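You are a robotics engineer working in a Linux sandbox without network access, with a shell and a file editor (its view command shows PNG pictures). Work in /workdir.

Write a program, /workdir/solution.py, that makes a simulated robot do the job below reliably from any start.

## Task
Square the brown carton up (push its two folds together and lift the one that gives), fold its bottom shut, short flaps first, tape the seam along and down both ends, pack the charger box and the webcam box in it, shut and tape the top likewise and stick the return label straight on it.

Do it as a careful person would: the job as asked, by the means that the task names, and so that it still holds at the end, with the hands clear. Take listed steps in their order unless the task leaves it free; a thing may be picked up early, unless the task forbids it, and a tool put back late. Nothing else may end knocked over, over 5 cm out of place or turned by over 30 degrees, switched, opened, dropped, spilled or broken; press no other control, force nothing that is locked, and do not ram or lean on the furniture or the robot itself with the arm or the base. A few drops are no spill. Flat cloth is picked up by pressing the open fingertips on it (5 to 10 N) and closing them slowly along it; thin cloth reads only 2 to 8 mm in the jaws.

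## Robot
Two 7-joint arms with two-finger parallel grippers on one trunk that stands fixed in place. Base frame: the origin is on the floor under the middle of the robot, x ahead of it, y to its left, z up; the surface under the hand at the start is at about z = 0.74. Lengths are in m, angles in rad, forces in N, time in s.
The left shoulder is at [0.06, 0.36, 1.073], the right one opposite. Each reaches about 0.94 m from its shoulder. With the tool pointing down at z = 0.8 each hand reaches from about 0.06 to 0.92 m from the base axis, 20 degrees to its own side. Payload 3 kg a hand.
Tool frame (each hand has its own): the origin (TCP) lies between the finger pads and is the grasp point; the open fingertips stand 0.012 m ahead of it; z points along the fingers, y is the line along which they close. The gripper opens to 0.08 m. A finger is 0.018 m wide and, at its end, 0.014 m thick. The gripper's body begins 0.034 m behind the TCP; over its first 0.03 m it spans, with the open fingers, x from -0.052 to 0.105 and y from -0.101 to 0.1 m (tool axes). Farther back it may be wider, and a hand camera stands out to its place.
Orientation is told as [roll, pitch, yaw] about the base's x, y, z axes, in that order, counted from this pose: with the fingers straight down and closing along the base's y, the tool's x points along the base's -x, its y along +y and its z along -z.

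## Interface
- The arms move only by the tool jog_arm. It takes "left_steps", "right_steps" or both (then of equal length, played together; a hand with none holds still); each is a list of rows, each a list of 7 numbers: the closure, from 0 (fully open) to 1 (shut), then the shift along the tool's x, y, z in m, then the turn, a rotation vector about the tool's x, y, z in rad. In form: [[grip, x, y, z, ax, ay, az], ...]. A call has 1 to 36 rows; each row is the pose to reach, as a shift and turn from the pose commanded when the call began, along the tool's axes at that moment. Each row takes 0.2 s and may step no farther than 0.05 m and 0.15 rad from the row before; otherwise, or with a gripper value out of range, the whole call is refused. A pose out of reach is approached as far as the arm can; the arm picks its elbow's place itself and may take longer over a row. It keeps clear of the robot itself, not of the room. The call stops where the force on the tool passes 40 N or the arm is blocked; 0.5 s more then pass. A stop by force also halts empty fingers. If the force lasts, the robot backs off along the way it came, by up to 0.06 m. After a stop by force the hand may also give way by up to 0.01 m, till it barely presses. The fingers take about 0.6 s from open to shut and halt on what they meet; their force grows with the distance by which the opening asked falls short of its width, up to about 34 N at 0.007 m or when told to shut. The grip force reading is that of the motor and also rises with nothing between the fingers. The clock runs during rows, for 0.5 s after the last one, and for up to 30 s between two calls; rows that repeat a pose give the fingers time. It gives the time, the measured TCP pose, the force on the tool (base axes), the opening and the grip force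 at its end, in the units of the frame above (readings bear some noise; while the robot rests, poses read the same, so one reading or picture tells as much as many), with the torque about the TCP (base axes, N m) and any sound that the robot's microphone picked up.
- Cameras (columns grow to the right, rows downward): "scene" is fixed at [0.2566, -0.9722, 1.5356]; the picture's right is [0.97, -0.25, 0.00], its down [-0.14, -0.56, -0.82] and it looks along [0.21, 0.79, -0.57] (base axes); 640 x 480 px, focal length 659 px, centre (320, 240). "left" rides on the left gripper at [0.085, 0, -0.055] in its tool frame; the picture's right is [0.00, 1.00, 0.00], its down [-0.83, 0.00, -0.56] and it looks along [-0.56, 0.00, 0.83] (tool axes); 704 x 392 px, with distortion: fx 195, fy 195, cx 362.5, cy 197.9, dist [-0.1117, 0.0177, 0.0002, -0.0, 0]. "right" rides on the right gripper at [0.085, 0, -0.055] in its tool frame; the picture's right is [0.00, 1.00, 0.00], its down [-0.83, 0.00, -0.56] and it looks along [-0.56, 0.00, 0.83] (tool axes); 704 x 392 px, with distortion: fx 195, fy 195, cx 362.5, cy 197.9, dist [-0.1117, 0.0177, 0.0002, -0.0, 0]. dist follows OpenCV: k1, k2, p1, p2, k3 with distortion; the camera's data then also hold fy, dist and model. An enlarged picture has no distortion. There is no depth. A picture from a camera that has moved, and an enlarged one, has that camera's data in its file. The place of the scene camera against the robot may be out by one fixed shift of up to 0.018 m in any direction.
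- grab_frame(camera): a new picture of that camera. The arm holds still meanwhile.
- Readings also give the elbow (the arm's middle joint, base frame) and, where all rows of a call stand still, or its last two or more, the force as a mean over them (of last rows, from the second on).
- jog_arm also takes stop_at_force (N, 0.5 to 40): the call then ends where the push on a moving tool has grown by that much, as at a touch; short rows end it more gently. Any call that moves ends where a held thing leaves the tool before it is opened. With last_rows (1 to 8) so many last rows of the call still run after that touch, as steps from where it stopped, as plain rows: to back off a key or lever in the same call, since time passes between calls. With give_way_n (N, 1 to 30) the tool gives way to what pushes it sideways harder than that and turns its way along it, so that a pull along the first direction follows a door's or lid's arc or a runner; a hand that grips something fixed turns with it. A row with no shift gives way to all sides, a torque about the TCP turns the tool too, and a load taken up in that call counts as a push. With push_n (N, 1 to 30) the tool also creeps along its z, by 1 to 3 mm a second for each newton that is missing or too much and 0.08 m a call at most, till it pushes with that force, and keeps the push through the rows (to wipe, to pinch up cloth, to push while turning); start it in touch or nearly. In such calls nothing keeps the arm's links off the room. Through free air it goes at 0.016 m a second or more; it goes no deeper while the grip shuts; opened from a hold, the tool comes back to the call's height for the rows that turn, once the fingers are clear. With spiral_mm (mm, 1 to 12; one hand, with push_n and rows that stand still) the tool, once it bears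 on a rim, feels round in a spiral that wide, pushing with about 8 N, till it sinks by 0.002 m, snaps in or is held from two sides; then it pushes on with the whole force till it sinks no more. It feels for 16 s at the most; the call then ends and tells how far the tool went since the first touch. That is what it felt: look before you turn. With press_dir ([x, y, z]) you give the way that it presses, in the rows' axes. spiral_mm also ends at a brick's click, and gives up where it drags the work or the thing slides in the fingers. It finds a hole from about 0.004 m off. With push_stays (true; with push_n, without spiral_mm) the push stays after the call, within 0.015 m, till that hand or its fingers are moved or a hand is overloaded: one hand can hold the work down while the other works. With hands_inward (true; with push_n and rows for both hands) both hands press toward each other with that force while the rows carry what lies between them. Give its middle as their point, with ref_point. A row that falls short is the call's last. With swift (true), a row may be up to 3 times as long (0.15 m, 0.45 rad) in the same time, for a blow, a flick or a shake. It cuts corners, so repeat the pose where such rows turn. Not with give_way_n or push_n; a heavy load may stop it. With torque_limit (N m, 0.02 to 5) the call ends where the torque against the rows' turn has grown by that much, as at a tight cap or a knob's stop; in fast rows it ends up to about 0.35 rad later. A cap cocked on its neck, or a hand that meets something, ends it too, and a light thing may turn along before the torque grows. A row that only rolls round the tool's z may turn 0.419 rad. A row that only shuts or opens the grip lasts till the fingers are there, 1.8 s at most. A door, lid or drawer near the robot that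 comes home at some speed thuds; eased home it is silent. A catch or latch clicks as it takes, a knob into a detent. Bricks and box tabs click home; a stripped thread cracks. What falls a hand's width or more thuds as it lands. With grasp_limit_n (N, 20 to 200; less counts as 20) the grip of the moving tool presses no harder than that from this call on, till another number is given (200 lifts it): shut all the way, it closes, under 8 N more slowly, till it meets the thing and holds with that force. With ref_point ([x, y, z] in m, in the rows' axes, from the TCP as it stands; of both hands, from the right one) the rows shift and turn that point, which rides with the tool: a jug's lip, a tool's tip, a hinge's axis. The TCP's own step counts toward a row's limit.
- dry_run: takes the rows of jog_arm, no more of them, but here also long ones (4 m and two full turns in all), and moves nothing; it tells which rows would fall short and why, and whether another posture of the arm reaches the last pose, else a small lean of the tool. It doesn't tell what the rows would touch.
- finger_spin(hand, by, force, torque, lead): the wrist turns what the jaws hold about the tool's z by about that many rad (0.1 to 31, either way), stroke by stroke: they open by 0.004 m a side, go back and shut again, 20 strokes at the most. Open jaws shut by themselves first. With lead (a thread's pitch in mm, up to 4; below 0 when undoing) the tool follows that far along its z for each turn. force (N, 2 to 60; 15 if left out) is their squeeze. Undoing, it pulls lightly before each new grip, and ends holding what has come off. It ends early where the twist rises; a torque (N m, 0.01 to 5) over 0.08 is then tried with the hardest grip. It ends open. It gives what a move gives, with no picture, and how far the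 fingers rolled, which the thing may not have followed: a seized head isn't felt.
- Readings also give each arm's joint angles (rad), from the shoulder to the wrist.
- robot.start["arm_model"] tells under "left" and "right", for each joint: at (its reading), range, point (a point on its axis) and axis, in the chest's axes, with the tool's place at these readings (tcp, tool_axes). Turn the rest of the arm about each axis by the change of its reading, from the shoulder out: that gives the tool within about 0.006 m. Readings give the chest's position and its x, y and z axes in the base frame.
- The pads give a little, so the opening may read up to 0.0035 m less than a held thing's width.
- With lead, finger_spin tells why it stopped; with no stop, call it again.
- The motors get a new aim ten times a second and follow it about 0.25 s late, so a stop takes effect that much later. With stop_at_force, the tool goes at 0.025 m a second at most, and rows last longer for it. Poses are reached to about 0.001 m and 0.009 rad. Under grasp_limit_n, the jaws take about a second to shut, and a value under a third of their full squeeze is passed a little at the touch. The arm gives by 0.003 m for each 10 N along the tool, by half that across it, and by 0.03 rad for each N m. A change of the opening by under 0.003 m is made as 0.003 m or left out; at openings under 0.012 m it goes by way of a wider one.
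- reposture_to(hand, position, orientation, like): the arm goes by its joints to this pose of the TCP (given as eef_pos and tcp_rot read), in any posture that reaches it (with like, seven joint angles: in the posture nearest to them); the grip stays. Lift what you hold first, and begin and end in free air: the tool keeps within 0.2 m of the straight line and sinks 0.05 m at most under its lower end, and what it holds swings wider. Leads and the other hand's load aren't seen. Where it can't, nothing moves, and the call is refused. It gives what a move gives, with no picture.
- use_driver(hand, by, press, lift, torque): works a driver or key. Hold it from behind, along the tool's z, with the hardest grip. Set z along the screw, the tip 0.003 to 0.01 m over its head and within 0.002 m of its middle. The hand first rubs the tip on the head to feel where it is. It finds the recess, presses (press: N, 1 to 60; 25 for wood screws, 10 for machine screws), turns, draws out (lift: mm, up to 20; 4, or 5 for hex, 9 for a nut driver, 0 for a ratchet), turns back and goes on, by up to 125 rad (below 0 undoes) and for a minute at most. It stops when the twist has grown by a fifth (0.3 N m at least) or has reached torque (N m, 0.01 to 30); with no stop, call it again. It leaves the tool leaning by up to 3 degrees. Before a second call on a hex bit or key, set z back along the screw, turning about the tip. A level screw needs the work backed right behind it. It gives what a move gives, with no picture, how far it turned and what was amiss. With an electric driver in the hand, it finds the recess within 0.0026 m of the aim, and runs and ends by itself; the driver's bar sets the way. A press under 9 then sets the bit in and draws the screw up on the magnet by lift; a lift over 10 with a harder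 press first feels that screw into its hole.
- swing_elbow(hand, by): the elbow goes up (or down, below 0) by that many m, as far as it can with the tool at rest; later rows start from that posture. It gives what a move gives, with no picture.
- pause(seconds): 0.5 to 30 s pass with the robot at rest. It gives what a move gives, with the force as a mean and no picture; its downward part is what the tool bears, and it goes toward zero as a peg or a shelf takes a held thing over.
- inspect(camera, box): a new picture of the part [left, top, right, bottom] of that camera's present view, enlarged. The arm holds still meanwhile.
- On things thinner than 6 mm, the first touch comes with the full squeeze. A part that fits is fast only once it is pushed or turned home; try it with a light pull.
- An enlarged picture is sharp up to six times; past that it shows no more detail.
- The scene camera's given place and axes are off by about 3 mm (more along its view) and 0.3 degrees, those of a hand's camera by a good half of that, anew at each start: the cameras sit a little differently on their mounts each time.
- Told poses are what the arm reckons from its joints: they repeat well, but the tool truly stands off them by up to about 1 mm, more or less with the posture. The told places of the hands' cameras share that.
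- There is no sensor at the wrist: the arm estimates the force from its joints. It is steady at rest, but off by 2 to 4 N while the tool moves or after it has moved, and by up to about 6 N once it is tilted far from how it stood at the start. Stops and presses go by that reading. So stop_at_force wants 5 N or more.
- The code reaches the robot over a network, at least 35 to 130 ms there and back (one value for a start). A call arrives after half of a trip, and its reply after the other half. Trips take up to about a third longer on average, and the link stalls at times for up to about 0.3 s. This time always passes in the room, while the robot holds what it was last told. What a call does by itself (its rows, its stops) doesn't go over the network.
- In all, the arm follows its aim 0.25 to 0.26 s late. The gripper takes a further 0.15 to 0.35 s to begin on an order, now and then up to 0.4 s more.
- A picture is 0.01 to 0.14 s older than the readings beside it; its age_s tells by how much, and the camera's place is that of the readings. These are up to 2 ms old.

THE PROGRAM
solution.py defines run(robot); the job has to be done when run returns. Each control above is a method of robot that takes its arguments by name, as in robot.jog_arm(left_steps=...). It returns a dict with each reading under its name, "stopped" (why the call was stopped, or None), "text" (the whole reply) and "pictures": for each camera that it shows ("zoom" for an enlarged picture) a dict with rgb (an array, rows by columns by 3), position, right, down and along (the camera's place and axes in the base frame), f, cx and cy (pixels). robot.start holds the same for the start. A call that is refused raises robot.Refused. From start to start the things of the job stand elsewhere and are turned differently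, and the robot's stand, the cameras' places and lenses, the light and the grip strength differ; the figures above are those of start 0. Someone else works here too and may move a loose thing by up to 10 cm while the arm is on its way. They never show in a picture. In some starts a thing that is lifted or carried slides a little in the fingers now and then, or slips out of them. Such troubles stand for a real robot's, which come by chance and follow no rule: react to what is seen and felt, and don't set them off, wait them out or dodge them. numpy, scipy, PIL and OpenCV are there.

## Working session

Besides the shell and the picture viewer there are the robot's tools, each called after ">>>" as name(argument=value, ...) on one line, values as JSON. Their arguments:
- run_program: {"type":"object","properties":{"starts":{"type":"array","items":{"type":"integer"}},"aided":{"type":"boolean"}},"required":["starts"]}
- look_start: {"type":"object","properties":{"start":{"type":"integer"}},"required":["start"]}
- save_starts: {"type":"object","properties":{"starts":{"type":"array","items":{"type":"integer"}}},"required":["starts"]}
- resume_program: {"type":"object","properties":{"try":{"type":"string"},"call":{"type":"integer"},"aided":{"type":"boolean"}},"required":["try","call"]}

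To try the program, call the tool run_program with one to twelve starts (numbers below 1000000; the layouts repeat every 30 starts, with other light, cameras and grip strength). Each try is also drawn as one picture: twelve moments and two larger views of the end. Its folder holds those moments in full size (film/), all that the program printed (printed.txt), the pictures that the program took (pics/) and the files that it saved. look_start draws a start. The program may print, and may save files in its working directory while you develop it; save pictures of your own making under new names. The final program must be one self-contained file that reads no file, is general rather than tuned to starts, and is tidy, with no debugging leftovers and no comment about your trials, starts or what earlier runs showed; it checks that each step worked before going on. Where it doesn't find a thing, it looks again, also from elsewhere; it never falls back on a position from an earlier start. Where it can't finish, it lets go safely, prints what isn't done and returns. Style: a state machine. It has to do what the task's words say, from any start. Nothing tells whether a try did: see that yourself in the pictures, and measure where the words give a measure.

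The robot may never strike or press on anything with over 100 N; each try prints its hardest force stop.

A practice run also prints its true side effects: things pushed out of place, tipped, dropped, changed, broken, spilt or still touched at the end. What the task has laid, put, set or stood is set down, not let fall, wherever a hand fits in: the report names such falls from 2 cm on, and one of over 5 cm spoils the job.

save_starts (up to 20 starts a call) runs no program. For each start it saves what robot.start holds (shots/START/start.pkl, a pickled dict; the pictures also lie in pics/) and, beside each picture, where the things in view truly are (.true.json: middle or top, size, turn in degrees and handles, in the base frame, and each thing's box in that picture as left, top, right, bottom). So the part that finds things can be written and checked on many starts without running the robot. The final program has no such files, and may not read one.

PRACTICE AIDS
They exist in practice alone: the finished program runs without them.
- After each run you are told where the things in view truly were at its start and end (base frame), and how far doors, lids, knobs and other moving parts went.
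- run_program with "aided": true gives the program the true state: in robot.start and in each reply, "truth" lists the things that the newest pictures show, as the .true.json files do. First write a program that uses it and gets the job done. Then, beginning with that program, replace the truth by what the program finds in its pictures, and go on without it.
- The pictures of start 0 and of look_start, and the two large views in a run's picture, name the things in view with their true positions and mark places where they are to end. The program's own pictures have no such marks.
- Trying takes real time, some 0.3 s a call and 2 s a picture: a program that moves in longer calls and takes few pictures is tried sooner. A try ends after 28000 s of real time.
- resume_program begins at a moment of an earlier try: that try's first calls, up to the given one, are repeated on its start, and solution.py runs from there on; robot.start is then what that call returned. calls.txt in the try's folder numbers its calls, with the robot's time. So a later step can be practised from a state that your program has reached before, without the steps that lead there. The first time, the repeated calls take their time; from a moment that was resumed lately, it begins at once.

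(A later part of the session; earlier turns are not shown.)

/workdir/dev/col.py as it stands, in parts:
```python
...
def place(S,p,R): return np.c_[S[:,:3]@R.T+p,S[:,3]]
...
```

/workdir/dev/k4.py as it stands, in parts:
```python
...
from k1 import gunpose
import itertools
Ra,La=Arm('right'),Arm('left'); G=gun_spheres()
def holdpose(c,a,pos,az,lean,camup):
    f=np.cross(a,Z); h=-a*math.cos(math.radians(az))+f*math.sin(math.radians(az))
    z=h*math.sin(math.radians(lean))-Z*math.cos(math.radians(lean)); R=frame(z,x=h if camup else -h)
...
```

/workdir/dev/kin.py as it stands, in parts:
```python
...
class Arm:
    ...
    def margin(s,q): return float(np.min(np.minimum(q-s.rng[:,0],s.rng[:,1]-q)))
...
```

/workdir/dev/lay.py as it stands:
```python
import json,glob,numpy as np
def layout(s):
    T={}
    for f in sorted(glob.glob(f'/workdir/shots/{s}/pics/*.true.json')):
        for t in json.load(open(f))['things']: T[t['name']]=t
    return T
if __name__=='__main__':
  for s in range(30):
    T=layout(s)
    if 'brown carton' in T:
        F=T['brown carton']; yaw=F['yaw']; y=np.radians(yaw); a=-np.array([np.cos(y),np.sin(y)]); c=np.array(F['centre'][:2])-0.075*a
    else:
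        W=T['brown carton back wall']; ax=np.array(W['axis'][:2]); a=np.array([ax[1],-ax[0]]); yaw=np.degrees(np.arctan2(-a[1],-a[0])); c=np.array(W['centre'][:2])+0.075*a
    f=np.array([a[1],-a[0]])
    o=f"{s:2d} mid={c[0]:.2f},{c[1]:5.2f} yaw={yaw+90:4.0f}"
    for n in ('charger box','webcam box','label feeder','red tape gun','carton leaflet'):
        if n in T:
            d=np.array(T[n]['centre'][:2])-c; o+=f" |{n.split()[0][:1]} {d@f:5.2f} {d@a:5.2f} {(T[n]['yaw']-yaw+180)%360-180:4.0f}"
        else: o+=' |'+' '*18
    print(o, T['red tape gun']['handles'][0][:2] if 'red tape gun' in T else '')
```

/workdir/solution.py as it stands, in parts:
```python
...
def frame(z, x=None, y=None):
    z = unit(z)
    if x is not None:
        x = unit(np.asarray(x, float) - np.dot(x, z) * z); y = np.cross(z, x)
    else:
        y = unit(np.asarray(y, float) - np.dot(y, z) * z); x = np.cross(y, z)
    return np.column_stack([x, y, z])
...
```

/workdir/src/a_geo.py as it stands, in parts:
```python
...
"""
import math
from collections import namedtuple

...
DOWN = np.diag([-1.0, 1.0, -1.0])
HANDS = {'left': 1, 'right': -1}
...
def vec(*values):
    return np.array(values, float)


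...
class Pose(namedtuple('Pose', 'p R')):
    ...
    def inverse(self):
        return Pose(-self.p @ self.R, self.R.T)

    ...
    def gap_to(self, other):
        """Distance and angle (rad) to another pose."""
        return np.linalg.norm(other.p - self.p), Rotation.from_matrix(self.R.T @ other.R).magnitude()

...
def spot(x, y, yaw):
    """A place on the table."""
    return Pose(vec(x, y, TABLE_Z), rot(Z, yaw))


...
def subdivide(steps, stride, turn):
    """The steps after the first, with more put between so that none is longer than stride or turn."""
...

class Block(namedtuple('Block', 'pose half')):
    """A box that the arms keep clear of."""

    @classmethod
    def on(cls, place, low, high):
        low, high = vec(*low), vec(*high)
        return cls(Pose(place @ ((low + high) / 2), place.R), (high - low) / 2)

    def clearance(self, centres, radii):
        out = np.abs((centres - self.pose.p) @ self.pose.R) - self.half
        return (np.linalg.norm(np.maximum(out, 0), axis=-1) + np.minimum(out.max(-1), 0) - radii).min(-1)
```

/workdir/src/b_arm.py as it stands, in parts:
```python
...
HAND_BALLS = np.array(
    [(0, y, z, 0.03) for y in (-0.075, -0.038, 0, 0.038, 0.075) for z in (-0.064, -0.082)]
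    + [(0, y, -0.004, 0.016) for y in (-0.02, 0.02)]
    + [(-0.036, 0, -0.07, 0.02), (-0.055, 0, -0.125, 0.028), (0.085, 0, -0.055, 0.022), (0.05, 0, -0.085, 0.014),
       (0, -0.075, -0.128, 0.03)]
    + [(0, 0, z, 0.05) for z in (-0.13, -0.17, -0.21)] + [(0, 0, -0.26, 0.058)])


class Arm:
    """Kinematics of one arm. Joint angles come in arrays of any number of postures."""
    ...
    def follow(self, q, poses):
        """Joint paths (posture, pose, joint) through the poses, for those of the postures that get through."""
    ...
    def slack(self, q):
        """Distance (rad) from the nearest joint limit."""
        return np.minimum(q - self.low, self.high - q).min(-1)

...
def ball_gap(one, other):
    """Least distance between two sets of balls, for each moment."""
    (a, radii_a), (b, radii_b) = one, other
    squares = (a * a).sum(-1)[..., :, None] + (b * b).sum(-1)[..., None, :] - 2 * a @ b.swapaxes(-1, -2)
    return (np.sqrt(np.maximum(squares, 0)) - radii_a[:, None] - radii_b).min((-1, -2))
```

View /workdir/start0/pics/000_scene.png

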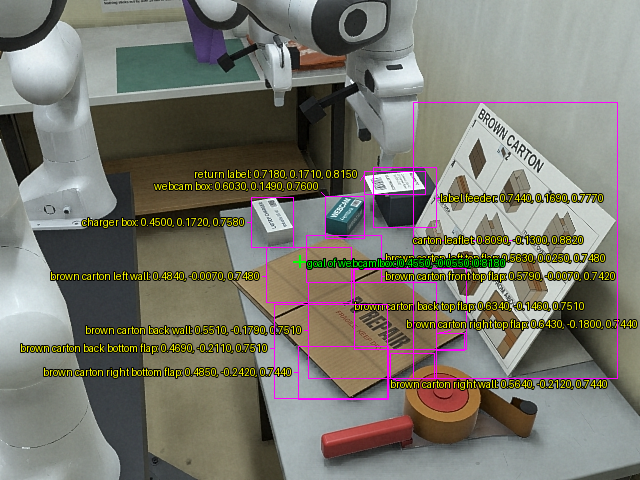

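```bash
cd /workdir; python dev/lay.py; python - <<'E'
import sys; sys.path.insert(0,'dev')
from lay import layout
import json
T=layout(16)
for k in ('brown carton','brown carton inside','brown carton left wall','red tape gun','return label','label feeder','carton leaflet','charger box'):
    print(json.dumps(T.get(k))[:600])
print(list(T))
E
tail -5 runs/035_start16/printed.txt; tail -25 runs/036_start16/printed.txt | cut -c1-200
```

```text
 0 mid=0.52,-0.11 yaw=  21 |c  0.03  0.29  165 |w  0.17  0.21  119 |l  0.31  0.18  -25 |                   |c  0.26 -0.12  -21 
 1 mid=0.51,-0.22 yaw=  -2 |c -0.13  0.27  -12 |w  0.05  0.29  102 |                   |                   |c  0.24 -0.02    2 
 2 mid=0.42,-0.23 yaw=   0 |c -0.10  0.30  106 |w  0.05  0.28 -134 |l  0.21  0.32    0 |r  0.03 -0.30   92 |c  0.29 -0.00    0 [0.361, -0.546]
 3 mid=0.50,-0.09 yaw= -11 |c -0.18  0.29 -113 |w -0.03  0.36   68 |l  0.11  0.35   11 |r  0.06 -0.28  103 |c  0.25  0.06   11 [0.411, -0.397]
 4 mid=0.46,-0.18 yaw=  -5 |c -0.13  0.28 -166 |w  0.02  0.31  -28 |l  0.17  0.33    9 |r  0.02 -0.26  102 |c  0.25  0.02    4 [0.36, -0.468]
 5 mid=0.39,-0.22 yaw=  15 |c  0.02  0.28  154 |w  0.16  0.26  -98 |l  0.32  0.22  -33 |r -0.01 -0.27   75 |c  0.29 -0.16  -13 [0.353, -0.496]
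 6 mid=0.53,-0.19 yaw=  -3 |c -0.19  0.24  164 |w -0.07  0.27  114 |l  0.10  0.27    8 |                   |c  0.22 -0.02    4 
 7 mid=0.49,-0.10 yaw=   5 |c -0.03  0.28  -76 |w  0.15  0.30   36 |l  0.32  0.30    2 |r  0.03 -0.26   77 |c  0.31 -0.01   -6 [0.447, -0.36]
 8 mid=0.54,-0.19 yaw=  -1 |c -0.17  0.28 -170 |w  0.02  0.30   -9 |l  0.19  0.30    0 |r -0.02 -0.29   95 |c  0.22  0.01    1 [0.423, -0.501]
 9 mid=0.44,-0.14 yaw=  -6 |c -0.11  0.29   -5 |w  0.01  0.33  156 |l  0.15  0.34    6 |r  0.05 -0.28   98 |c  0.27  0.04    6 [0.361, -0.446]
10 mid=0.48,-0.21 yaw=  18 |c  0.07  0.34  153 |w  0.21  0.26  -98 |l  0.36  0.23  -15 |r  0.02 -0.30   76 |c  0.30 -0.07  -18 [0.495, -0.507]
11 mid=0.47,-0.19 yaw=  -5 |c -0.14  0.27  137 |w  0.02  0.28    1 |l  0.15  0.31    6 |r -0.00 -0.28   98 |c  0.24  0.03    6 [0.348, -0.488]
12 mid=0.50,-0.24 yaw=  -7 |c -0.16  0.34  -75 |w -0.09  0.24 -118 |l  0.05  0.33   19 |                   |c  0.26 -0.02    7 
13 mid=0.47,-0.23 yaw=   0 |c -0.07  0.26 -101 |w  0.09  0.25    0 |l  0.21  0.32    0 |r  0.03 -0.30   92 |c  0.29 -0.00    0 [0.411, -0.547]
14 mid=0.48,-0.14 yaw=  17 |c -0.02  0.27  -98 |w  0.17  0.26  169 |l  0.32  0.23  -11 |r -0.06 -0.28   71 |c  0.26 -0.11  -16 [0.402, -0.441]
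15 mid=0.44,-0.21 yaw=   1 |c -0.07  0.35  138 |w  0.05  0.29 -180 |l  0.15  0.35   -1 |                   |c  0.26  0.05   -3 
16 mid=0.47,-0.13 yaw=   0 |c -0.08  0.30    4 |w  0.02  0.33 -162 |l  0.21  0.32    0 |                   |c  0.29 -0.00    0 
17 mid=0.39,-0.14 yaw=   1 |c  0.01  0.31   10 |w  0.10  0.28  168 |l  0.27  0.30   11 |r  0.04 -0.27   93 |c  0.32  0.00   -2 [0.338, -0.434]
18 mid=0.42,-0.13 yaw=   0 |c -0.09  0.33   -6 |w  0.02  0.37  -82 |l  0.21  0.32    0 |                   |c  0.29 -0.00    0 
19 mid=0.41,-0.06 yaw= -10 |c -0.15  0.25   17 |w -0.02  0.26 -131 |l  0.15  0.31   17 |                   |c  0.28  0.03   11 
20 mid=0.40,-0.16 yaw=  11 |c  0.02  0.30   89 |w  0.18  0.28  -27 |l  0.34  0.22   -1 |r -0.01 -0.30   70 |c  0.30 -0.08  -11 [0.358, -0.464]
21 mid=0.50,-0.19 yaw= -18 |c -0.13  0.30  172 |w  0.01  0.31  -80 |                   |r  0.12 -0.25  106 |c  0.29  0.10   17 [0.445, -0.481]
22 mid=0.46,-0.20 yaw=   6 |c -0.03  0.31  175 |w  0.10  0.33 -120 |l  0.24  0.29  -10 |                   |c  0.29 -0.01   -6 
23 mid=0.58,-0.11 yaw= -45 |c -0.09  0.30   -5 |w  0.01  0.30  -94 |                   |r  0.06 -0.30   96 |c  0.32 -0.01    0 [0.325, -0.317]
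24 mid=0.41,-0.13 yaw= -11 |c -0.14  0.27   15 |w  0.08  0.29   62 |l  0.20  0.36   15 |r  0.10 -0.27   92 |c  0.30  0.07   10 [0.355, -0.41]
25 mid=0.38,-0.26 yaw=   8 |c -0.02  0.33 -158 |w  0.15  0.29 -111 |                   |r  0.05 -0.29   82 |c  0.30 -0.01  -13 [0.373, -0.553]
26 mid=0.47,-0.23 yaw=   0 |c  0.02  0.25  -67 |w  0.04  0.34   90 |l  0.21  0.32    0 |r  0.03 -0.30   92 |c  0.29 -0.00    0 [0.411, -0.547]
27 mid=0.48,-0.11 yaw=  23 |c -0.01  0.33  153 |w  0.07  0.26  -13 |l  0.31  0.19   -9 |r -0.09 -0.25   80 |c  0.25 -0.13  -23 [0.408, -0.421]
28 mid=0.43,-0.19 yaw=   1 |c -0.10  0.28  -83 |w  0.03  0.32 -167 |l  0.19  0.30  -10 |r  0.01 -0.29   87 |c  0.28  0.01   -1 [0.348, -0.492]
29 mid=0.42,-0.18 yaw=   0 |c -0.08  0.29    4 |w  0.05  0.31   33 |l  0.21  0.32    0 |                   |c  0.29 -0.00    0 
{"name": "brown carton", "centre": [0.47, -0.055, 0.742], "size": [0.22, 0.101, 0.004], "yaw": -90.0, "tilt": 0, "foot_top_z": [0.74, 0.743]}
{"name": "brown carton inside", "top": [0.425, -0.055, 0.818], "size": [0.208, 0.138], "yaw": -90.0}
{"name": "brown carton left wall", "centre": [0.47, -0.02, 0.748], "moves": "turns", "axis": [-1.0, 0.0, 0.0], "pivot": [0.47, -0.095, 0.749], "now": 2.0, "shut_open": [90.0, 0.0], "box": [285, 260, 373, 326]}
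null
{"name": "return label", "centre": [0.65, 0.185, 0.815], "size": [0.076, 0.114, 0.0], "yaw": -90.0, "tilt": 0, "foot_top_z": [0.814, 0.816], "box": [330, 168, 397, 197]}
{"name": "label feeder", "centre": [0.676, 0.185, 0.777], "size": [0.12, 0.118, 0.075], "yaw": -90.0, "tilt": 0, "foot_top_z": [0.74, 0.815], "box": [338, 162, 413, 228]}
{"name": "carton leaflet", "centre": [0.759, -0.13, 0.882], "size": [0.42, 0.155, 0.283], "yaw": -90.0, "tilt": 0, "foot_top_z": [0.74, 1.023], "box": [401, 99, 640, 386]}
{"name": "charger box", "centre": [0.385, 0.165, 0.758], "size": [0.125, 0.054, 0.036], "yaw": -86.0, "tilt": 0, "foot_top_z": [0.74, 0.776], "box": [220, 215, 272, 271]}
['brown carton', 'charger box', 'brown carton inside', 'webcam box', 'return label', 'carton leaflet', 'brown carton back top flap', 'brown carton front top flap', 'brown carton back wall', 'brown carton left top flap', 'label feeder', 'brown carton right top flap', 'brown carton left wall', 'brown carton right wall', 'brown carton back bottom flap', 'brown carton front bottom flap']
9 shut [0.652, 0.185, 0.823] -90.0 0 [0.815, 0.832] 0.0013 [2.1, 1.8, 21.2] None
12 up1 [0.642, 0.185, 0.834] -90.0 31 [0.815, 0.853] 0.0003 [5.2, -0.9, 2.0] None
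14 up3 [0.629, 0.186, 0.834] -90.0 19 [0.815, 0.853] 0.0003 [2.1, 2.3, -1.4] None
16 up8 [0.578, 0.186, 0.865] -90.0 44 [0.828, 0.903] 0.0003 [1.3, 0.7, -0.1] None
19 up15 [0.539, 0.185, 0.935] -90.0 44 [0.898, 0.973] 0.0003 [1.6, 0.8, -0.3] None
[ 0.47981 -0.141    0.849  ]
[-0.35589621 -0.61078329 -0.70730591] [ 0.86647771 -0.49919154 -0.00491765]
L[ 2.62 -0.63 -2.07  1.88 -2.84 -0.57  0.2 ] R[-0.25 -0.45  0.53  2.94  0.99  0.57 -1.64]
3 above [0.497, 0.004, 0.962] -175.0 55 [0.917, 1.007] 0.0003 [-0.8, 0.2, -0.3] [-1.4, 1.7, -1.0] None
4 a58 [0.494, -0.009, 0.957] -177.0 55 [0.912, 1.002] 0.0003 [1.3, 1.6, 0.0] [-0.6, 1.0, -0.7] None
6 a52 [0.491, -0.021, 0.951] -178.0 55 [0.905, 0.996] 0.0003 [0.1, 0.0, 0.1] [-0.2, 1.3, -0.4] None
7 a45 [0.489, -0.027, 0.947] -179.0 55 [0.902, 0.993] 0.0003 [0.7, -0.5, -2.0] [0.1, 0.8, -0.9] None
9 a35 [0.488, -0.032, 0.943] 180.0 54 [0.898, 0.989] 0.0003 [0.7, 0.0, -0.7] [0.0, 0.8, -0.9] None
10 a25 [0.487, -0.037, 0.939] 179.0 55 [0.893, 0.985] 0.0003 [0.0, 2.1, 1.8] [0.0, 1.4, -0.5] None
11 a15 [0.486, -0.042, 0.933] 178.0 54 [0.887, 0.979] 0.0003 [0.2, -0.3, 0.1] [0.0, 1.2, -0.7] None
13 a10 [0.486, -0.045, 0.928] 177.0 54 [0.882, 0.974] 0.0003 [0.6, 1.6, 0.4] [0.1, 1.4, -0.9] None
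15 open [0.471, -0.02, 0.914] 124.0 78 [0.852, 0.977] 0.0163 [0.5, 0.2, 1.9] [0.1, 1.4, -0.8] None
17 back1 [0.489, 0.005, 0.916] 173.0 102 [0.856, 0.976] 0.0163 [-0.6, 1.8, 0.1] [0.4, 1.7, 0.1] None
19 back2 [0.485, 0.009, 0.917] -180.0 107 [0.857, 0.978] 0.0163 [-0.5, 1.6, 0.0] [0.4, 1.8, 0.1] None
21 back3 [0.489, 0.002, 0.922] 161.0 90 [0.86, 0.984] 0.0163 [-0.6, 1.2, -0.1] [0.7, 1.6, 0.5] None
```

```bash
cd /workdir; python - <<'E'
import pickle,numpy as np
for s in (0,1,5,12,16,23,29):
    st=pickle.load(open(f'shots/{s}/start.pkl','rb'))
    print(s,st['chest position'],st['chest axes'][0],st['left_eef_pos'],st['right_eef_pos'],st['arm_model']['left']['point'][0], st['pictures']['left']['f'],st['pictures']['left']['cx'],st['pictures']['right']['f'],st['pictures']['scene']['f'])
print([k for k in st]); print({k:v for k,v in st['pictures']['left'].items() if k!='rgb'}); print(np.round(st['arm_model']['left']['range'],2).tolist(),np.round(st['arm_model']['right']['range'],2).tolist())
E
timeout 500 python dev/p1.py; grep -n reposture runs/03[2-7]_start16/calls.txt | cut -c1-250 | head -8
```

```text
0 [0.0, -0.0001, 1.073] [1.0, 0.0004, 0.0] [0.4848, 0.2835, 1.0024] [0.5498, -0.1562, 1.0845] [0.06, 0.36, 0.0] 195.0 362.5 195.0 659.4
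1 [0.0001, 0.0001, 1.073] [1.0, 0.0, 0.0] [0.4986, 0.1574, 1.0442] [0.5198, -0.2583, 1.0183] [0.06, 0.36, 0.0] 195.0 362.5 195.0 545.4
5 [0.0001, 0.0001, 1.0729] [1.0, 0.0004, 0.0] [0.6196, 0.1264, 0.9783] [0.5736, -0.3245, 1.0033] [0.06, 0.36, 0.0] 195.0 362.5 195.0 582.5
12 [0.0, 0.0, 1.0729] [1.0, 0.0, 0.0] [0.5162, 0.1194, 1.0514] [0.5327, -0.2441, 1.0375] [0.06, 0.36, 0.0] 195.0 362.5 195.0 560.2
16 [0.0001, 0.0002, 1.0733] [1.0, 0.0004, 0.0] [0.472, 0.2232, 1.0281] [0.5465, -0.1239, 1.0514] [0.06, 0.36, 0.0] 195.0 362.5 195.0 538.5
23 [-0.0001, -0.0002, 1.0731] [1.0, -0.0002, 0.0] [0.508, 0.1787, 0.9895] [0.5131, -0.2379, 0.9778] [0.06, 0.36, 0.0] 195.0 362.5 195.0 586.4
29 [-0.0, -0.0001, 1.0731] [1.0, 0.0004, 0.0] [0.6489, 0.2036, 0.9987] [0.5128, -0.1666, 1.0054] [0.06, 0.36, 0.0] 195.0 362.5 195.0 615.5
['stopped', 'text', 'clock', 'left_eef_pos', 'left_tcp_rot', 'left_wrist_force', 'left_wrist_torque', 'left_width', 'left_grip_force', 'left_joint angles', 'left_elbow', 'right_eef_pos', 'right_tcp_rot', 'right_wrist_force', 'right_wrist_torque', 'right_width', 'right_grip_force', 'right_joint angles', 'right_elbow', 'chest position', 'chest axes', 'pictures', 'arm_model']
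{'position': array([0.563 , 0.203 , 1.0539]), 'right': array([-1.6e-03,  1.0e+00,  1.0e-04]), 'down': array([0.8267, 0.0013, 0.5626]), 'along': array([ 0.5626,  0.001 , -0.8267]), 'f': 195.0, 'cx': 362.5, 'cy': 197.9, 'fy': 195.0, 'dist': array([-0.1117,  0.0177,  0.0002, -0.    ,  0.    ]), 'model': 'radial', 'age_s': 0.025}
[[-2.86, 2.86], [-1.73, 1.73], [-2.86, 2.86], [0.1, 3.04], [-2.86, 2.86], [-0.58, 3.12], [-3.65, 2.08]] [[-2.86, 2.86], [-1.73, 1.73], [-2.86, 2.86], [0.1, 3.04], [-2.86, 2.86], [-0.58, 3.12], [-3.65, 2.08]]
                 shortsB  shortsT  longsB   longsT   spread   tapeB    tapeT    holdB    holdT    flip     turn
0.38 -0.21  -40 -1.00rrn -1.00rrn  0.87  l  0.83  l  0.86  l  0.70     0.32rl   0.67     0.30rl  -1.00rra -1.00rra  0.9s
0.36 -0.21  -25 -1.00rrn -1.00rrn  0.89  l  0.85  l  0.86  l  0.90     0.72     0.46oa   0.68    -1.00rra -1.00rra  0.9s
0.36 -0.21  -10  0.28rjln  0.23rjln  0.86  l  0.52oal  0.82  l  0.97     0.93     0.52oa   0.56     0.00rjla -1.00rra  1.1s
0.36 -0.21    5  0.55rjln  0.49rjln  0.25oal -0.58oal  0.35oal  0.96     0.89    -0.19oa  -0.04oa   0.32ljla  0.40rjlc  1.1s
0.36 -0.21   20  0.73  n  0.72  n -0.64oal -0.89oal -0.39oal  0.67    -0.00rl  -0.71oa  -0.74oa  -1.00lra  0.37ljlc  1.1s
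0.38 -0.11  -40 -1.00rrn -1.00rrn  0.77  l  0.60  l  0.81  l  0.58     0.31rl   0.67     0.30rl  -1.00rra -1.00rra  1.2s
0.36 -0.11  -25  0.00rjln -1.00rrn  0.81  l  0.74  l  0.82  l  0.89     0.71     0.70     0.67    -1.00rra -1.00rra  1.2s
0.36 -0.11  -10  0.41rjln  0.23rjln  0.87  l  0.83  l  0.84  l  0.96     0.92     0.13oa   0.57    -1.00rra -1.00rra  1.3s
0.36 -0.11    5  0.65  n  0.60  n  0.89  l  0.83  l  0.73  l  0.96     0.89    -0.18oa  -0.67oa   0.37rjla  0.23rjlc  1.3s
0.36 -0.11   20  0.73  n  0.70  n  0.80  l  0.00oal  0.49oal  0.67    -0.00rl  -0.75oa  -0.22oa  -1.00lra -1.00lra  0.9s
0.43 -0.21  -40  0.06rjln -1.00rrn  0.92  l  0.88  l  0.86  l  0.70     0.32rl   0.66     0.30rl  -1.00rra -1.00rra  1.0s
0.41 -0.21  -25  0.36rjln -0.28roan  0.91  l  0.87  l  0.86  l  0.90     0.71    -0.07oa   0.61    -1.00rra -1.00rra  1.2s
0.41 -0.21  -10  0.61  n  0.58  n  0.85  l  0.84  l  0.73  l  0.97     0.93    -0.04oa   0.56     0.38rjla  0.24rjlc  1.3s
0.41 -0.21    5  0.77  n  0.77  n  0.68  l -0.37oal  0.50oal  0.96     0.89    -0.00oa  -0.08oa   0.60  a  0.66  c  1.3s
0.41 -0.21   20  0.85  n  0.85  n -0.30oal -0.86oal  0.10rjlr  0.67    -0.00rl  -0.22oa  -0.50oa  -1.00lra  0.48ljlc  1.0s
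0.48 -0.08  -40  0.57  n  0.49rjln  0.83  l  0.72  l  0.85  l  0.69     0.31rl   0.67     0.30rl  -1.00rra -1.00rra  1.1s
0.46 -0.08  -25  0.69  n  0.61  n  0.84  l  0.76  l  0.86  l -1.00rr   0.71    -1.00rr  -0.05oa   0.16rjla  0.36rjlc  1.2s
0.46 -0.08  -10  0.82  n  0.79  n  0.87  l  0.83  l  0.84  l -1.00rr  -1.00rr  -1.00rr  -1.00rr   0.64  a  0.53rjla  1.4s
0.46 -0.08    5  0.90  n  0.88  n  0.90  l  0.83  l  0.79  l -1.00rr  -1.00rr  -1.00rr  -1.00rr   0.82  a  0.75  a  1.3s
0.46 -0.08   20  0.87  n  0.84  n  0.85  l  0.84  l  0.68  l -1.00rr  -1.00rr  -1.00rr  -1.00rr   0.33ljla  0.60  c  1.1s
runs/033_start16/calls.txt:263:263 477.1 s reposture_to
runs/034_start16/calls.txt:263:263 477.1 s reposture_to
runs/035_start16/calls.txt:263:263 477.1 s reposture_to
runs/036_start16/calls.txt:263:263 477.1 s reposture_to
```

```bash
cd /workdir; ls runs/003_start16 runs/003_start16/pics runs/004_start16/pics runs/037_start16 | head -60; cat dev/v1.py dev/col.py | cut -c1-220; ls tmp | head -50
```

```text
runs/003_start16:
calls.txt
film
film.png
gun_top.png
gun_top2.png
gun_top2z.png
label.png
labelz.png
leaf_full.png
leaf_zoom.png
pics
printed.txt
solution.py

runs/003_start16/pics:
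000_left.json
000_left.png
000_right.json
000_right.png
000_scene.json
000_scene.png
002_right.json
002_right.png
003_zoom.json
003_zoom.png
005_right.json
005_right.png
008_right.json
008_right.png
009_zoom.json
009_zoom.png
011_left.json
011_left.png
012_zoom.json
012_zoom.png

runs/004_start16/pics:
000_left.json
000_left.png
000_right.json
000_right.png
000_scene.json
000_scene.png
002_right.json
002_right.png
003_zoom.json
003_zoom.png
004_zoom.json
004_zoom.png
006_right.json
006_right.png
008_right.json
008_right.png
009_zoom.json
009_zoom.png
012_right.json
012_right.png
013_zoom.json
013_zoom.png
import pickle,time,json,glob
exec(open('/workdir/src/a_geo.py').read()+open('/workdir/src/b_arm.py').read())
st=pickle.load(open('/workdir/shots/16/start.pkl','rb'))
print([k for k in st]); 
A={h:Arm(h,st) for h in HANDS}
for h in A: print(A[h].pose(np.array(st[h+'_joint angles'])), st[h+'_eef_pos'], A[h].points.round(3))
t=time.time(); P=A['left'].postures(Pose(vec(0.45,0,0.9),DOWN)); print(len(P),time.time()-t)
pic=st['pictures']['scene']
def over(f,ql,qr):
    im=cv2.imread(f)
    for h,q in (('left',ql),('right',qr)):
        c,r=A[h].balls(vec(*q)); d=c-pic['position']; z=d@pic['along']
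        for u,v,rr,zz in zip(320+pic['f']*(d@pic['right'])/z,240+pic['f']*(d@pic['down'])/z,pic['f']*r/z,z):
            if zz>0.15: cv2.circle(im,(int(u),int(v)),int(rr),(0,0,255) if h=='left' else (0,160,0),1)
    return im
a=over('runs/032_start16/037_l0.png',[-0.76,-0.37,2.08,2.67,0.95,-0.1,-0.08],[-0.14,0.49,0.35,1.89,0.19,1.2,-2.51])
b=over('runs/033_start16/012_hold.png',[-1.27,-0.96,2.02,1.87,1.03,1.03,1.34],[0.23,0.76,0.26,1.09,0.94,2.05,1.21])
c=over('runs/032_start16/020_s0.png',[-0.311,0.517,0.908,2.079,-0.456,0.777,0.077],[-0.618,-0.719,1.051,2.971,1.019,0.812,-0.23])
d=over('runs/032_start16/051_hold.png',[-1.271,-0.96,1.995,1.901,1.045,1.033,1.3],[-0.485,-0.468,0.319,2.58,0.162,1.018,-1.328])
cv2.imwrite('tmp/m.png',np.vstack([np.hstack([a,b]),np.hstack([c,d])]))
L=spot(0.759,-0.13,0); 
board=Block(Pose(L@vec(-0.002,0,0.1415),L.R@rot(Y,27.6)),vec(0.004,0.21,0.16))
print('leaflet clearance at touch',board.clearance(*A['right'].balls(vec(0.28,0.96,0.22,1.12,0.83,1.94,1.09))))
q=vec(2.639,-0.934,-2.239,0.944,0.435,2.391,1.281); c,r=A['right'].balls(q); print('x max at wall hit',(c[:,0]+r).max(),board.clearance(c,r))
from kin import *
def line(p,q,r,n): return [(*(p+(q-p)*k/max(n-1,1)),r) for k in range(n)]
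def hand_spheres(gap=0.08):
    s=[]
    for y in np.linspace(-0.075,0.075,6): s+=[(0,y,-0.062,0.030),(0,y,-0.08,0.032)]
    for sg in (1,-1): s+=[(0,sg*(gap/2+0.007),0.003,0.01),(0,sg*(gap/2+0.012),-0.02,0.013)]
    s+=[(-0.036,0,-0.068,0.018),(-0.036,0,-0.095,0.02),(-0.055,0,-0.125,0.025),(0.085,0,-0.055,0.022),(0.06,0,-0.075,0.012),(0.04,0,-0.095,0.012)]
    s+=[(0,0,z,0.047) for z in (-0.13,-0.17,-0.21,-0.25)]
    return np.array(s)
def place(S,p,R): return np.c_[S[:,:3]@R.T+p,S[:,3]]
def arm_spheres(arm,q):
    p,R,P,A=arm.fk(q); S,E,W=P[0],P[3],P[4]
    u=A[2]*np.sign(A[2]@(E-S)); f=A[4]*np.sign(A[4]@(W-E))
    s=line(S-0.3*Z,S,0.075,5)+line(S-0.06*A[1],S+0.06*A[1],0.065,2)+line(S+0.1*u,S+0.29*u,0.063,4)+line(E-0.06*A[3],E+0.06*A[3],0.062,2)
    s+=line(W-0.36*f,W-0.2*f,0.06,4)+line(W-0.15*f,W-0.06*f,0.05,2)+line(W-0.06*A[5],W+0.06*A[5],0.055,3)+line(W-0.1*f-0.06*A[5],W-0.1*f+0.06*A[5],0.04,2)
    return np.array(s)
def gun_spheres():
    s=[(u,0,0,0.018) for u in np.linspace(-0.05,0.05,5)]+[(0.233,-0.034,w,0.013) for w in (-0.015,0.015)]+[(0.2,-0.02,0,0.022)]
    s+=[(0.125+0.036*math.cos(t),0.017+0.036*math.sin(t),0,0.03) for t in np.linspace(0,2*math.pi,9)[:-1]]
    return np.array(s)
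def gunframe(roller,t,beta):
    b=math.radians(beta); u=-(math.cos(b)*Z+math.sin(b)*t); w=-np.cross(t,Z); v=np.cross(w,u)
    return roller-0.233*u+0.034*v,np.column_stack([u,v,w])
def dist(A,B): return (np.linalg.norm(A[:,None,:3]-B[None,:,:3],axis=2)-A[:,None,3]-B[None,:,3]).min()
def leaf_clear(S,c=V(0.759,-0.13,0),f=X):
    d=(S[:,:3]-c)@f; side=np.abs((S[:,:3]-c)@np.cross(Z,f))-0.21
    a=V(-0.078,0.74); b=V(0.07,1.023); P=np.c_[d,S[:,2]]; k=np.clip((P-a)@(b-a)/((b-a)@(b-a)),0,1)
    e=np.linalg.norm(P-a-k[:,None]*(b-a),axis=1)
    return (np.hypot(e,np.maximum(side,0))-S[:,3]).min()
def options(arm,p,R,gap=0.08,extra=None,n=60,marg=0.25):
    q,W,E=allik(arm,p,R,n); m=score(arm,q,W,E); k=np.where((m>marg)&(q[:,1]>-0.9)&(np.abs(q[:,2])<1.7))[0]
    H=place(hand_spheres(gap),p,R)
    if extra is not None: H=np.vstack([H,extra])
    if len(k)>10: k=k[np.linspace(0,len(k)-1,10).astype(int)]
    return [(m[i],q[i],np.vstack([arm_spheres(arm,q[i]),H])) for i in k]
a.png
b.png
m.png
m0.png
m12.png
m24.png
s0.png
tab.py
```

```bash
cd /workdir; df -h . | tail -1; grep -h -E "rip|snap" runs/033_start16/printed.txt | cut -c1-130 | tail -32; head -3 runs/033_start16/calls.txt; ls runs/033_start16/pics | head -5; ls runs/033_start16/pics | tail -3; du -sh runs
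```

```text
/dev/vda        252G  1.8G   80G   3% /
[25] press0.1180 [0.515, -0.161, 0.793] -120.0 R[4.0, 6.5, -6.5] L[-0.9, -0.6, 13.0] rip
[26] 0.11800000000000001,-0.04,-10 [0.515, -0.161, 0.793] -120.0 R[3.7, 8.2, -7.3] L[-0.7, -0.7, 12.4] snap, rip
[28] 0.11800000000000001,-0.01,-10 [0.515, -0.161, 0.793] -120.0 R[4.0, 7.9, -6.9] L[-0.9, -0.5, 13.1] rip
[30] 0.115,0.008,-10 [0.515, -0.161, 0.793] -120.0 R[1.7, 3.5, -8.6] L[-0.6, -0.6, 12.7] rip
[37] 0.06,0.01,-10 [0.516, -0.162, 0.792] -120.0 R[2.6, 2.6, -6.1] L[0.0, -1.0, -0.9] rip
[38] 0.03,0.0095,0 [0.516, -0.162, 0.792] -120.0 R[1.5, 4.6, -2.6] L[-1.2, -1.1, -0.8] rip, rip
[39] 0.0,0.009,10 [0.515, -0.162, 0.792] -120.0 R[2.3, 3.8, -2.8] L[-1.3, -1.2, -0.6] rip
[40] -0.04,0.008,25 [0.515, -0.162, 0.792] -120.0 R[0.4, 5.8, -2.2] L[-0.2, -0.5, -0.9] rip, rip, rip
[41] -0.08,0.007,35 [0.515, -0.162, 0.792] -120.0 R[1.5, 3.1, -2.0] L[-0.4, -0.5, -0.9] rip, rip
[45] -0.105,0.007,48 [0.515, -0.162, 0.792] -120.0 R[1.9, 5.4, -4.2] L[-6.5, 3.2, 19.5] rip
[49] -0.117,-0.012,50 [0.515, -0.162, 0.792] -120.0 R[-2.2, -0.3, -8.0] L[-6.6, 2.7, 19.5] rip
[50] -0.116,-0.02,50 [0.516, -0.162, 0.792] -120.0 R[-1.2, -1.7, -6.9] L[-6.4, 2.8, 19.4] rip
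[52] -0.116,-0.04,50 [0.516, -0.162, 0.792] -120.0 R[-2.0, -0.1, -5.9] L[-5.9, 2.9, 18.3] rip
[53] -0.116,-0.05,50 [0.516, -0.162, 0.792] -120.0 R[-2.1, -0.6, -7.1] L[-6.4, 2.8, 18.7] snap, rip
[55] -0.117,-0.06,44 [0.516, -0.162, 0.792] -120.0 R[-0.5, -0.1, -8.3] L[-6.1, 2.5, 18.8] snap
1 3.0 s jog_arm
2 4.4 s jog_arm
3 5.4 s jog_arm
304_scene.json
304_scene.png
314_scene.json
314_scene.png
317_scene.json
372_left.png
374_right.json
374_right.png
296M	runs
```

```bash
cd /workdir; cat > src/c_plan.py <<'E'

# ---------------------------------------------------------------- planning

Plan = namedtuple('Plan', 'merit postures why')
Scene = namedtuple('Scene', 'avoided touched')
READY = {hand: vec(0, -0.55, 0.1 * side, 2.3, 0, 1.1, 0.2 * side) for hand, side in HANDS.items()}


class Planner:
    """Rates paths by how far they keep the arms from joint limits, obstacles and each other.

    A merit of 0 means touching; it nears 1 as all margins grow. A scene names the blocks that are avoided
    altogether, and those that the hands may touch and only the links have to stay clear of.
    """

    def __init__(self, start):
        self.arms = {hand: Arm(hand, start) for hand in HANDS}
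        self.tool_balls = dict.fromkeys(HANDS, HAND_BALLS)
        self.random = np.random.default_rng(0)

    def balls(self, hand, q):
        return self.arms[hand].balls(q, self.tool_balls[hand])

    @staticmethod
    def margins(balls, scene):
        """Clearances by name, in units of what counts as comfortable."""
        def part(which):
            return balls[0][..., which, :], balls[1][which]
        margins = {'own arm': ball_gap(part(UPPER_ARM), part(WRIST_ON)) / 0.04}
        for name, block in scene.avoided.items():
            margins[name] = np.minimum(block.clearance(*part(LINKS)) / 0.04, block.clearance(*part(HAND)) / block.berth)
        for name, block in scene.touched.items():
            margins[name] = block.clearance(*part(LINKS)) / 0.04
        return margins

    def choices(self, hand, poses, scene, posture):
        """The better ways for one arm to follow the poses, as (merit, cost, start posture, balls, tightest margin)."""
        arm = self.arms[hand]
        paths = arm.follow(arm.postures(poses[0]), poses)
        if not len(paths):
            return []
        centres, radii = self.balls(hand, paths)
        margins = {**self.margins((centres, radii), scene), 'joint limit': arm.slack(paths) / 0.25}
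        margins = {name: margin.min(1) for name, margin in margins.items()}
        merits = np.tanh(np.min(list(margins.values()), 0))
        costs = 0.03 * np.abs(paths[..., [2, 4]]).mean((1, 2)) + 0.01 * np.abs(paths[:, 0] - posture).max(1)
        return [(merits[i], costs[i], paths[i, 0], (centres[i], radii),
                 hand + ' ' + min(margins, key=lambda name: margins[name][i])) for i in np.argsort(costs - merits)[:10]]

    def rate(self, steps, scene, postures):
        """The best start postures for the steps. An arm that takes no part stays in the given posture."""
        fine = steps[:1] + subdivide(steps, 0.04, 0.17)
        choices = {}
        for hand in HANDS:
            if hand in steps[0]:
                choices[hand] = self.choices(hand, [step[hand] for step in fine], scene, postures[hand])
            else:
                choices[hand] = [(1.0, 0.0, postures[hand], self.balls(hand, postures[hand]), '')]
            if not choices[hand]:
                return Plan(-1.0, None, f'{hand} reach')
        best = Plan(-2.0, None, '')
        for left, right in itertools.product(*choices.values()):
            if min(left[0], right[0]) > best.merit:
                apart = math.tanh(ball_gap(left[3], right[3]).min() / 0.03)
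                merit, why = min((left[0], left[4]), (right[0], right[4]), (apart, 'other arm'))
                merit = min(merit, 0.8 * merit + 0.1 * (left[0] + right[0])) - abs(merit) * (left[1] + right[1])
                best = max(best, Plan(merit, {'left': left[2], 'right': right[2]}, why), key=lambda plan: plan.merit)
        return best

    def leg(self, hand, goal, scene, postures):
        """A way by the joints for one arm: its merit and the postures to pass."""
        arm, start = self.arms[hand], postures[hand]
        other = next(self.balls(name, postures[name]) for name in HANDS if name != hand)
        shares = np.linspace(0, 1, 24)[:, None]
        vias = ((start + goal) / 2)[None]
        for spread in (0.3, 0.6, None):
            paths = np.concatenate([start + (vias[:, None] - start) * shares,
                                    vias[:, None] + (goal - vias[:, None]) * shares], 1)
            balls = self.balls(hand, paths)
            ease = np.tanh(np.min([*self.margins(balls, scene).values(), ball_gap(balls, other) / 0.04], 0))
            lengths = np.linalg.norm(np.diff(paths, axis=1), axis=2).sum(1)
            best = np.argmax(ease.min(1) + 0.3 * ease.mean(1) - 0.03 * lengths)
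            ends = min(ease[best, 0], ease[best, -1], 0.8)
            if spread is None or ease[best].min() > ends - 0.05:
                merit = ease[best].min() if ends < 0 else min(1.0, (ease[best].min() + 0.05) / (ends + 0.05))
                return merit, [vias[best], goal]
            middles = np.repeat([vias[best], (start + goal) / 2, READY[hand]], 25, 0)
            drawn = np.clip(middles + self.random.normal(0, spread, middles.shape), arm.low + 0.1, arm.high - 0.1)
            vias = np.vstack([vias[best], drawn])

    def route(self, goals, scene, postures):
        """Legs (hand, postures to pass) that bring both arms to their goals, one arm at a time, and their merit."""
        moving = [(hand, goal) for hand, goal in goals.items() if np.abs(goal - postures[hand]).max() > 0.01]
        orders = [moving, moving[::-1]][:len(moving)]
        orders += [[(hand, READY[hand]), *(move for move in moving if move[0] != hand), (hand, goals[hand])]
                   for hand in HANDS]
        orders += [[*READY.items(), *goals.items()]]
        best = (-2.0, [])
        for order in orders if moving else [[]]:
            merit, legs, now = 1.0, [], dict(postures)
            for hand, goal in order:
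                if merit > best[0]:
                    ease, passing = self.leg(hand, goal, scene, now)
                    merit, now[hand] = min(merit, ease), goal
                    legs.append((hand, passing))
            best = max(best, (merit, legs), key=lambda way: way[0])
            if best[0] > 0.8:
                break
        return best
E
cat > src/e_rig.py <<'E'

# ---------------------------------------------------------------- the robot

class Trouble(Exception):
    """A step did not work out."""


class Rig:
    """The robot with its newest readings and the poses it was last told; moves are given in the base frame."""

    def __init__(self, robot):
        self.robot = robot
        self.readings = dict(robot.start)
        self.aim = {hand: self.pose(hand) for hand in HANDS}
        self.closure = dict.fromkeys(HANDS, 0.0)
        self.sounds = []

    def call(self, control, **arguments):
        reply = getattr(self.robot, control)(**arguments)
        self.readings.update(reply)
        self.sounds += re.findall(r'\w+', str(reply.get('heard') or ''))
        return reply

    def pose(self, hand):
        turn = Rotation.from_euler('xyz', self.readings[hand + '_tcp_rot']).as_matrix()
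        return Pose(vec(*self.readings[hand + '_eef_pos']), turn @ DOWN)

    def force(self, hand):
        return vec(*self.readings[hand + '_wrist_force'])

    def width(self, hand):
        return self.readings[hand + '_width']

    @property
    def postures(self):
        return {hand: vec(*self.readings[hand + '_joint angles']) for hand in HANDS}

    def move(self, steps, stride=0.03, turn=0.12, closure=None, **options):
        """Takes the hands through the steps ({hand: pose}, one or a list). Gives why it was stopped, if it was."""
        steps = [steps] if isinstance(steps, dict) else list(steps)
        if closure is not None:
            self.closure.update(dict.fromkeys(steps[0], closure))
        fine = subdivide([self.aim, *steps], stride, turn)
        while fine:
            count = next((i for i, step in enumerate(fine[:36])
                          if any(self.aim[hand].gap_to(pose)[1] > 1.3 for hand, pose in step.items())), 36)
            batch, fine = fine[:count], fine[count:]
            rows = {hand + '_steps': [self.row(hand, step[hand]) for step in batch] for hand in batch[0]}
            stopped = self.call('jog_arm', **rows, **options)['stopped']
            self.aim.update(batch[-1])
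            if not stopped and any(pose.gap_to(self.pose(hand))[0] > 0.02 for hand, pose in batch[-1].items()):
                stopped = 'a hand fell short of its aim'
            if stopped:
                self.aim = {hand: self.pose(hand) for hand in HANDS}
                return stopped
        return None

    def row(self, hand, pose):
        change = self.aim[hand].inverse() @ pose
        return [self.closure[hand], *change.p.tolist(), *Rotation.from_matrix(change.R).as_rotvec().tolist()]

    def go(self, steps, **options):
        """A move that is not meant to be stopped."""
        stopped = self.move(steps, **options)
        if stopped:
            raise Trouble(f'a move was stopped: {stopped}')

    def grip(self, closure, *hands):
        self.go([{hand: self.aim[hand] for hand in hands}] * 3, closure=closure)

    def wait(self, seconds):
        self.call('pause', seconds=seconds)

    def repose(self, hand, pose, like):
        try:
            stopped = self.call('reposture_to', hand=hand, position=pose.p.tolist(), like=like.tolist(),
                                orientation=Rotation.from_matrix(pose.R @ DOWN).as_euler('xyz').tolist())['stopped']
        except self.robot.Refused as refusal:
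            raise Trouble(f'a change of posture was refused: {refusal}') from None
        self.aim[hand] = pose
        if stopped:
            self.aim = {hand: self.pose(hand) for hand in HANDS}
            raise Trouble(f'a change of posture was stopped: {stopped}')

    def picture(self, camera, box=None):
        if box is None:
            return self.call('grab_frame', camera=camera)['pictures'][camera]
        return self.call('inspect', camera=camera, box=box)['pictures']['zoom']
E
python - <<'E'
import re
p='/workdir/src/a_geo.py'; s=open(p).read()
s=s.replace("import math\nfrom collections","import itertools\nimport math\nimport re\nfrom collections")
s=s.replace("""class Block(namedtuple('Block', 'pose half')):
    \"\"\"A box that the arms keep clear of.\"\"\"

    @classmethod
    def on(cls, place, low, high):
        low, high = vec(*low), vec(*high)
        return cls(Pose(place @ ((low + high) / 2), place.R), (high - low) / 2)
""","""class Block(namedtuple('Block', 'pose half berth')):
    \"\"\"A box that the arms keep clear of; berth is the distance that is comfortable for a hand.\"\"\"

    @classmethod
    def on(cls, place, low, high, berth=0.03):
        low, high = vec(*low), vec(*high)
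        return cls(Pose(place @ ((low + high) / 2), place.R), (high - low) / 2, berth)
""")
open(p,'w').write(s)
p='/workdir/src/b_arm.py'; s=open(p).read()
s=s.replace("""[(0, 0, -0.26, 0.058)])
""","""[(0, 0, -0.26, 0.058)])
UPPER_ARM, LINKS, WRIST_ON, HAND = slice(0, 6), slice(7, 16), slice(13, None), slice(16, None)
""")
open(p,'w').write(s)
E
cat > dev/x_survey.py <<'E'

import pickle
def run(robot):
    rig=Rig(robot); pl=Planner(robot.start)
    scene=Scene({'things':Block.on(spot(0,0,0),(0.2,-1,-0.1),(1.2,1,0.12)),'back':Block.on(spot(0,0,0),(0.7,-1,-0.1),(1.2,1,0.3))},{})
    log=[('start',0,robot.start.get('truth'))]
    step={'left':Pose(vec(0.415,0.08,1.2),DOWN),'right':Pose(vec(0.415,-0.38,1.2),DOWN)}
    rig.go(step)
    pics={h:rig.picture(h) for h in HANDS}
    pickle.dump(dict(pics=pics,truth=rig.readings.get('truth'),q=rig.postures,t0=robot.start.get('truth')),open('survey.pkl','wb'))
E
cat src/a_geo.py src/b_arm.py src/c_plan.py src/d_moves.py src/e_rig.py dev/x_survey.py > solution.py; python -c "import solution"
```

```text
(no output)
```

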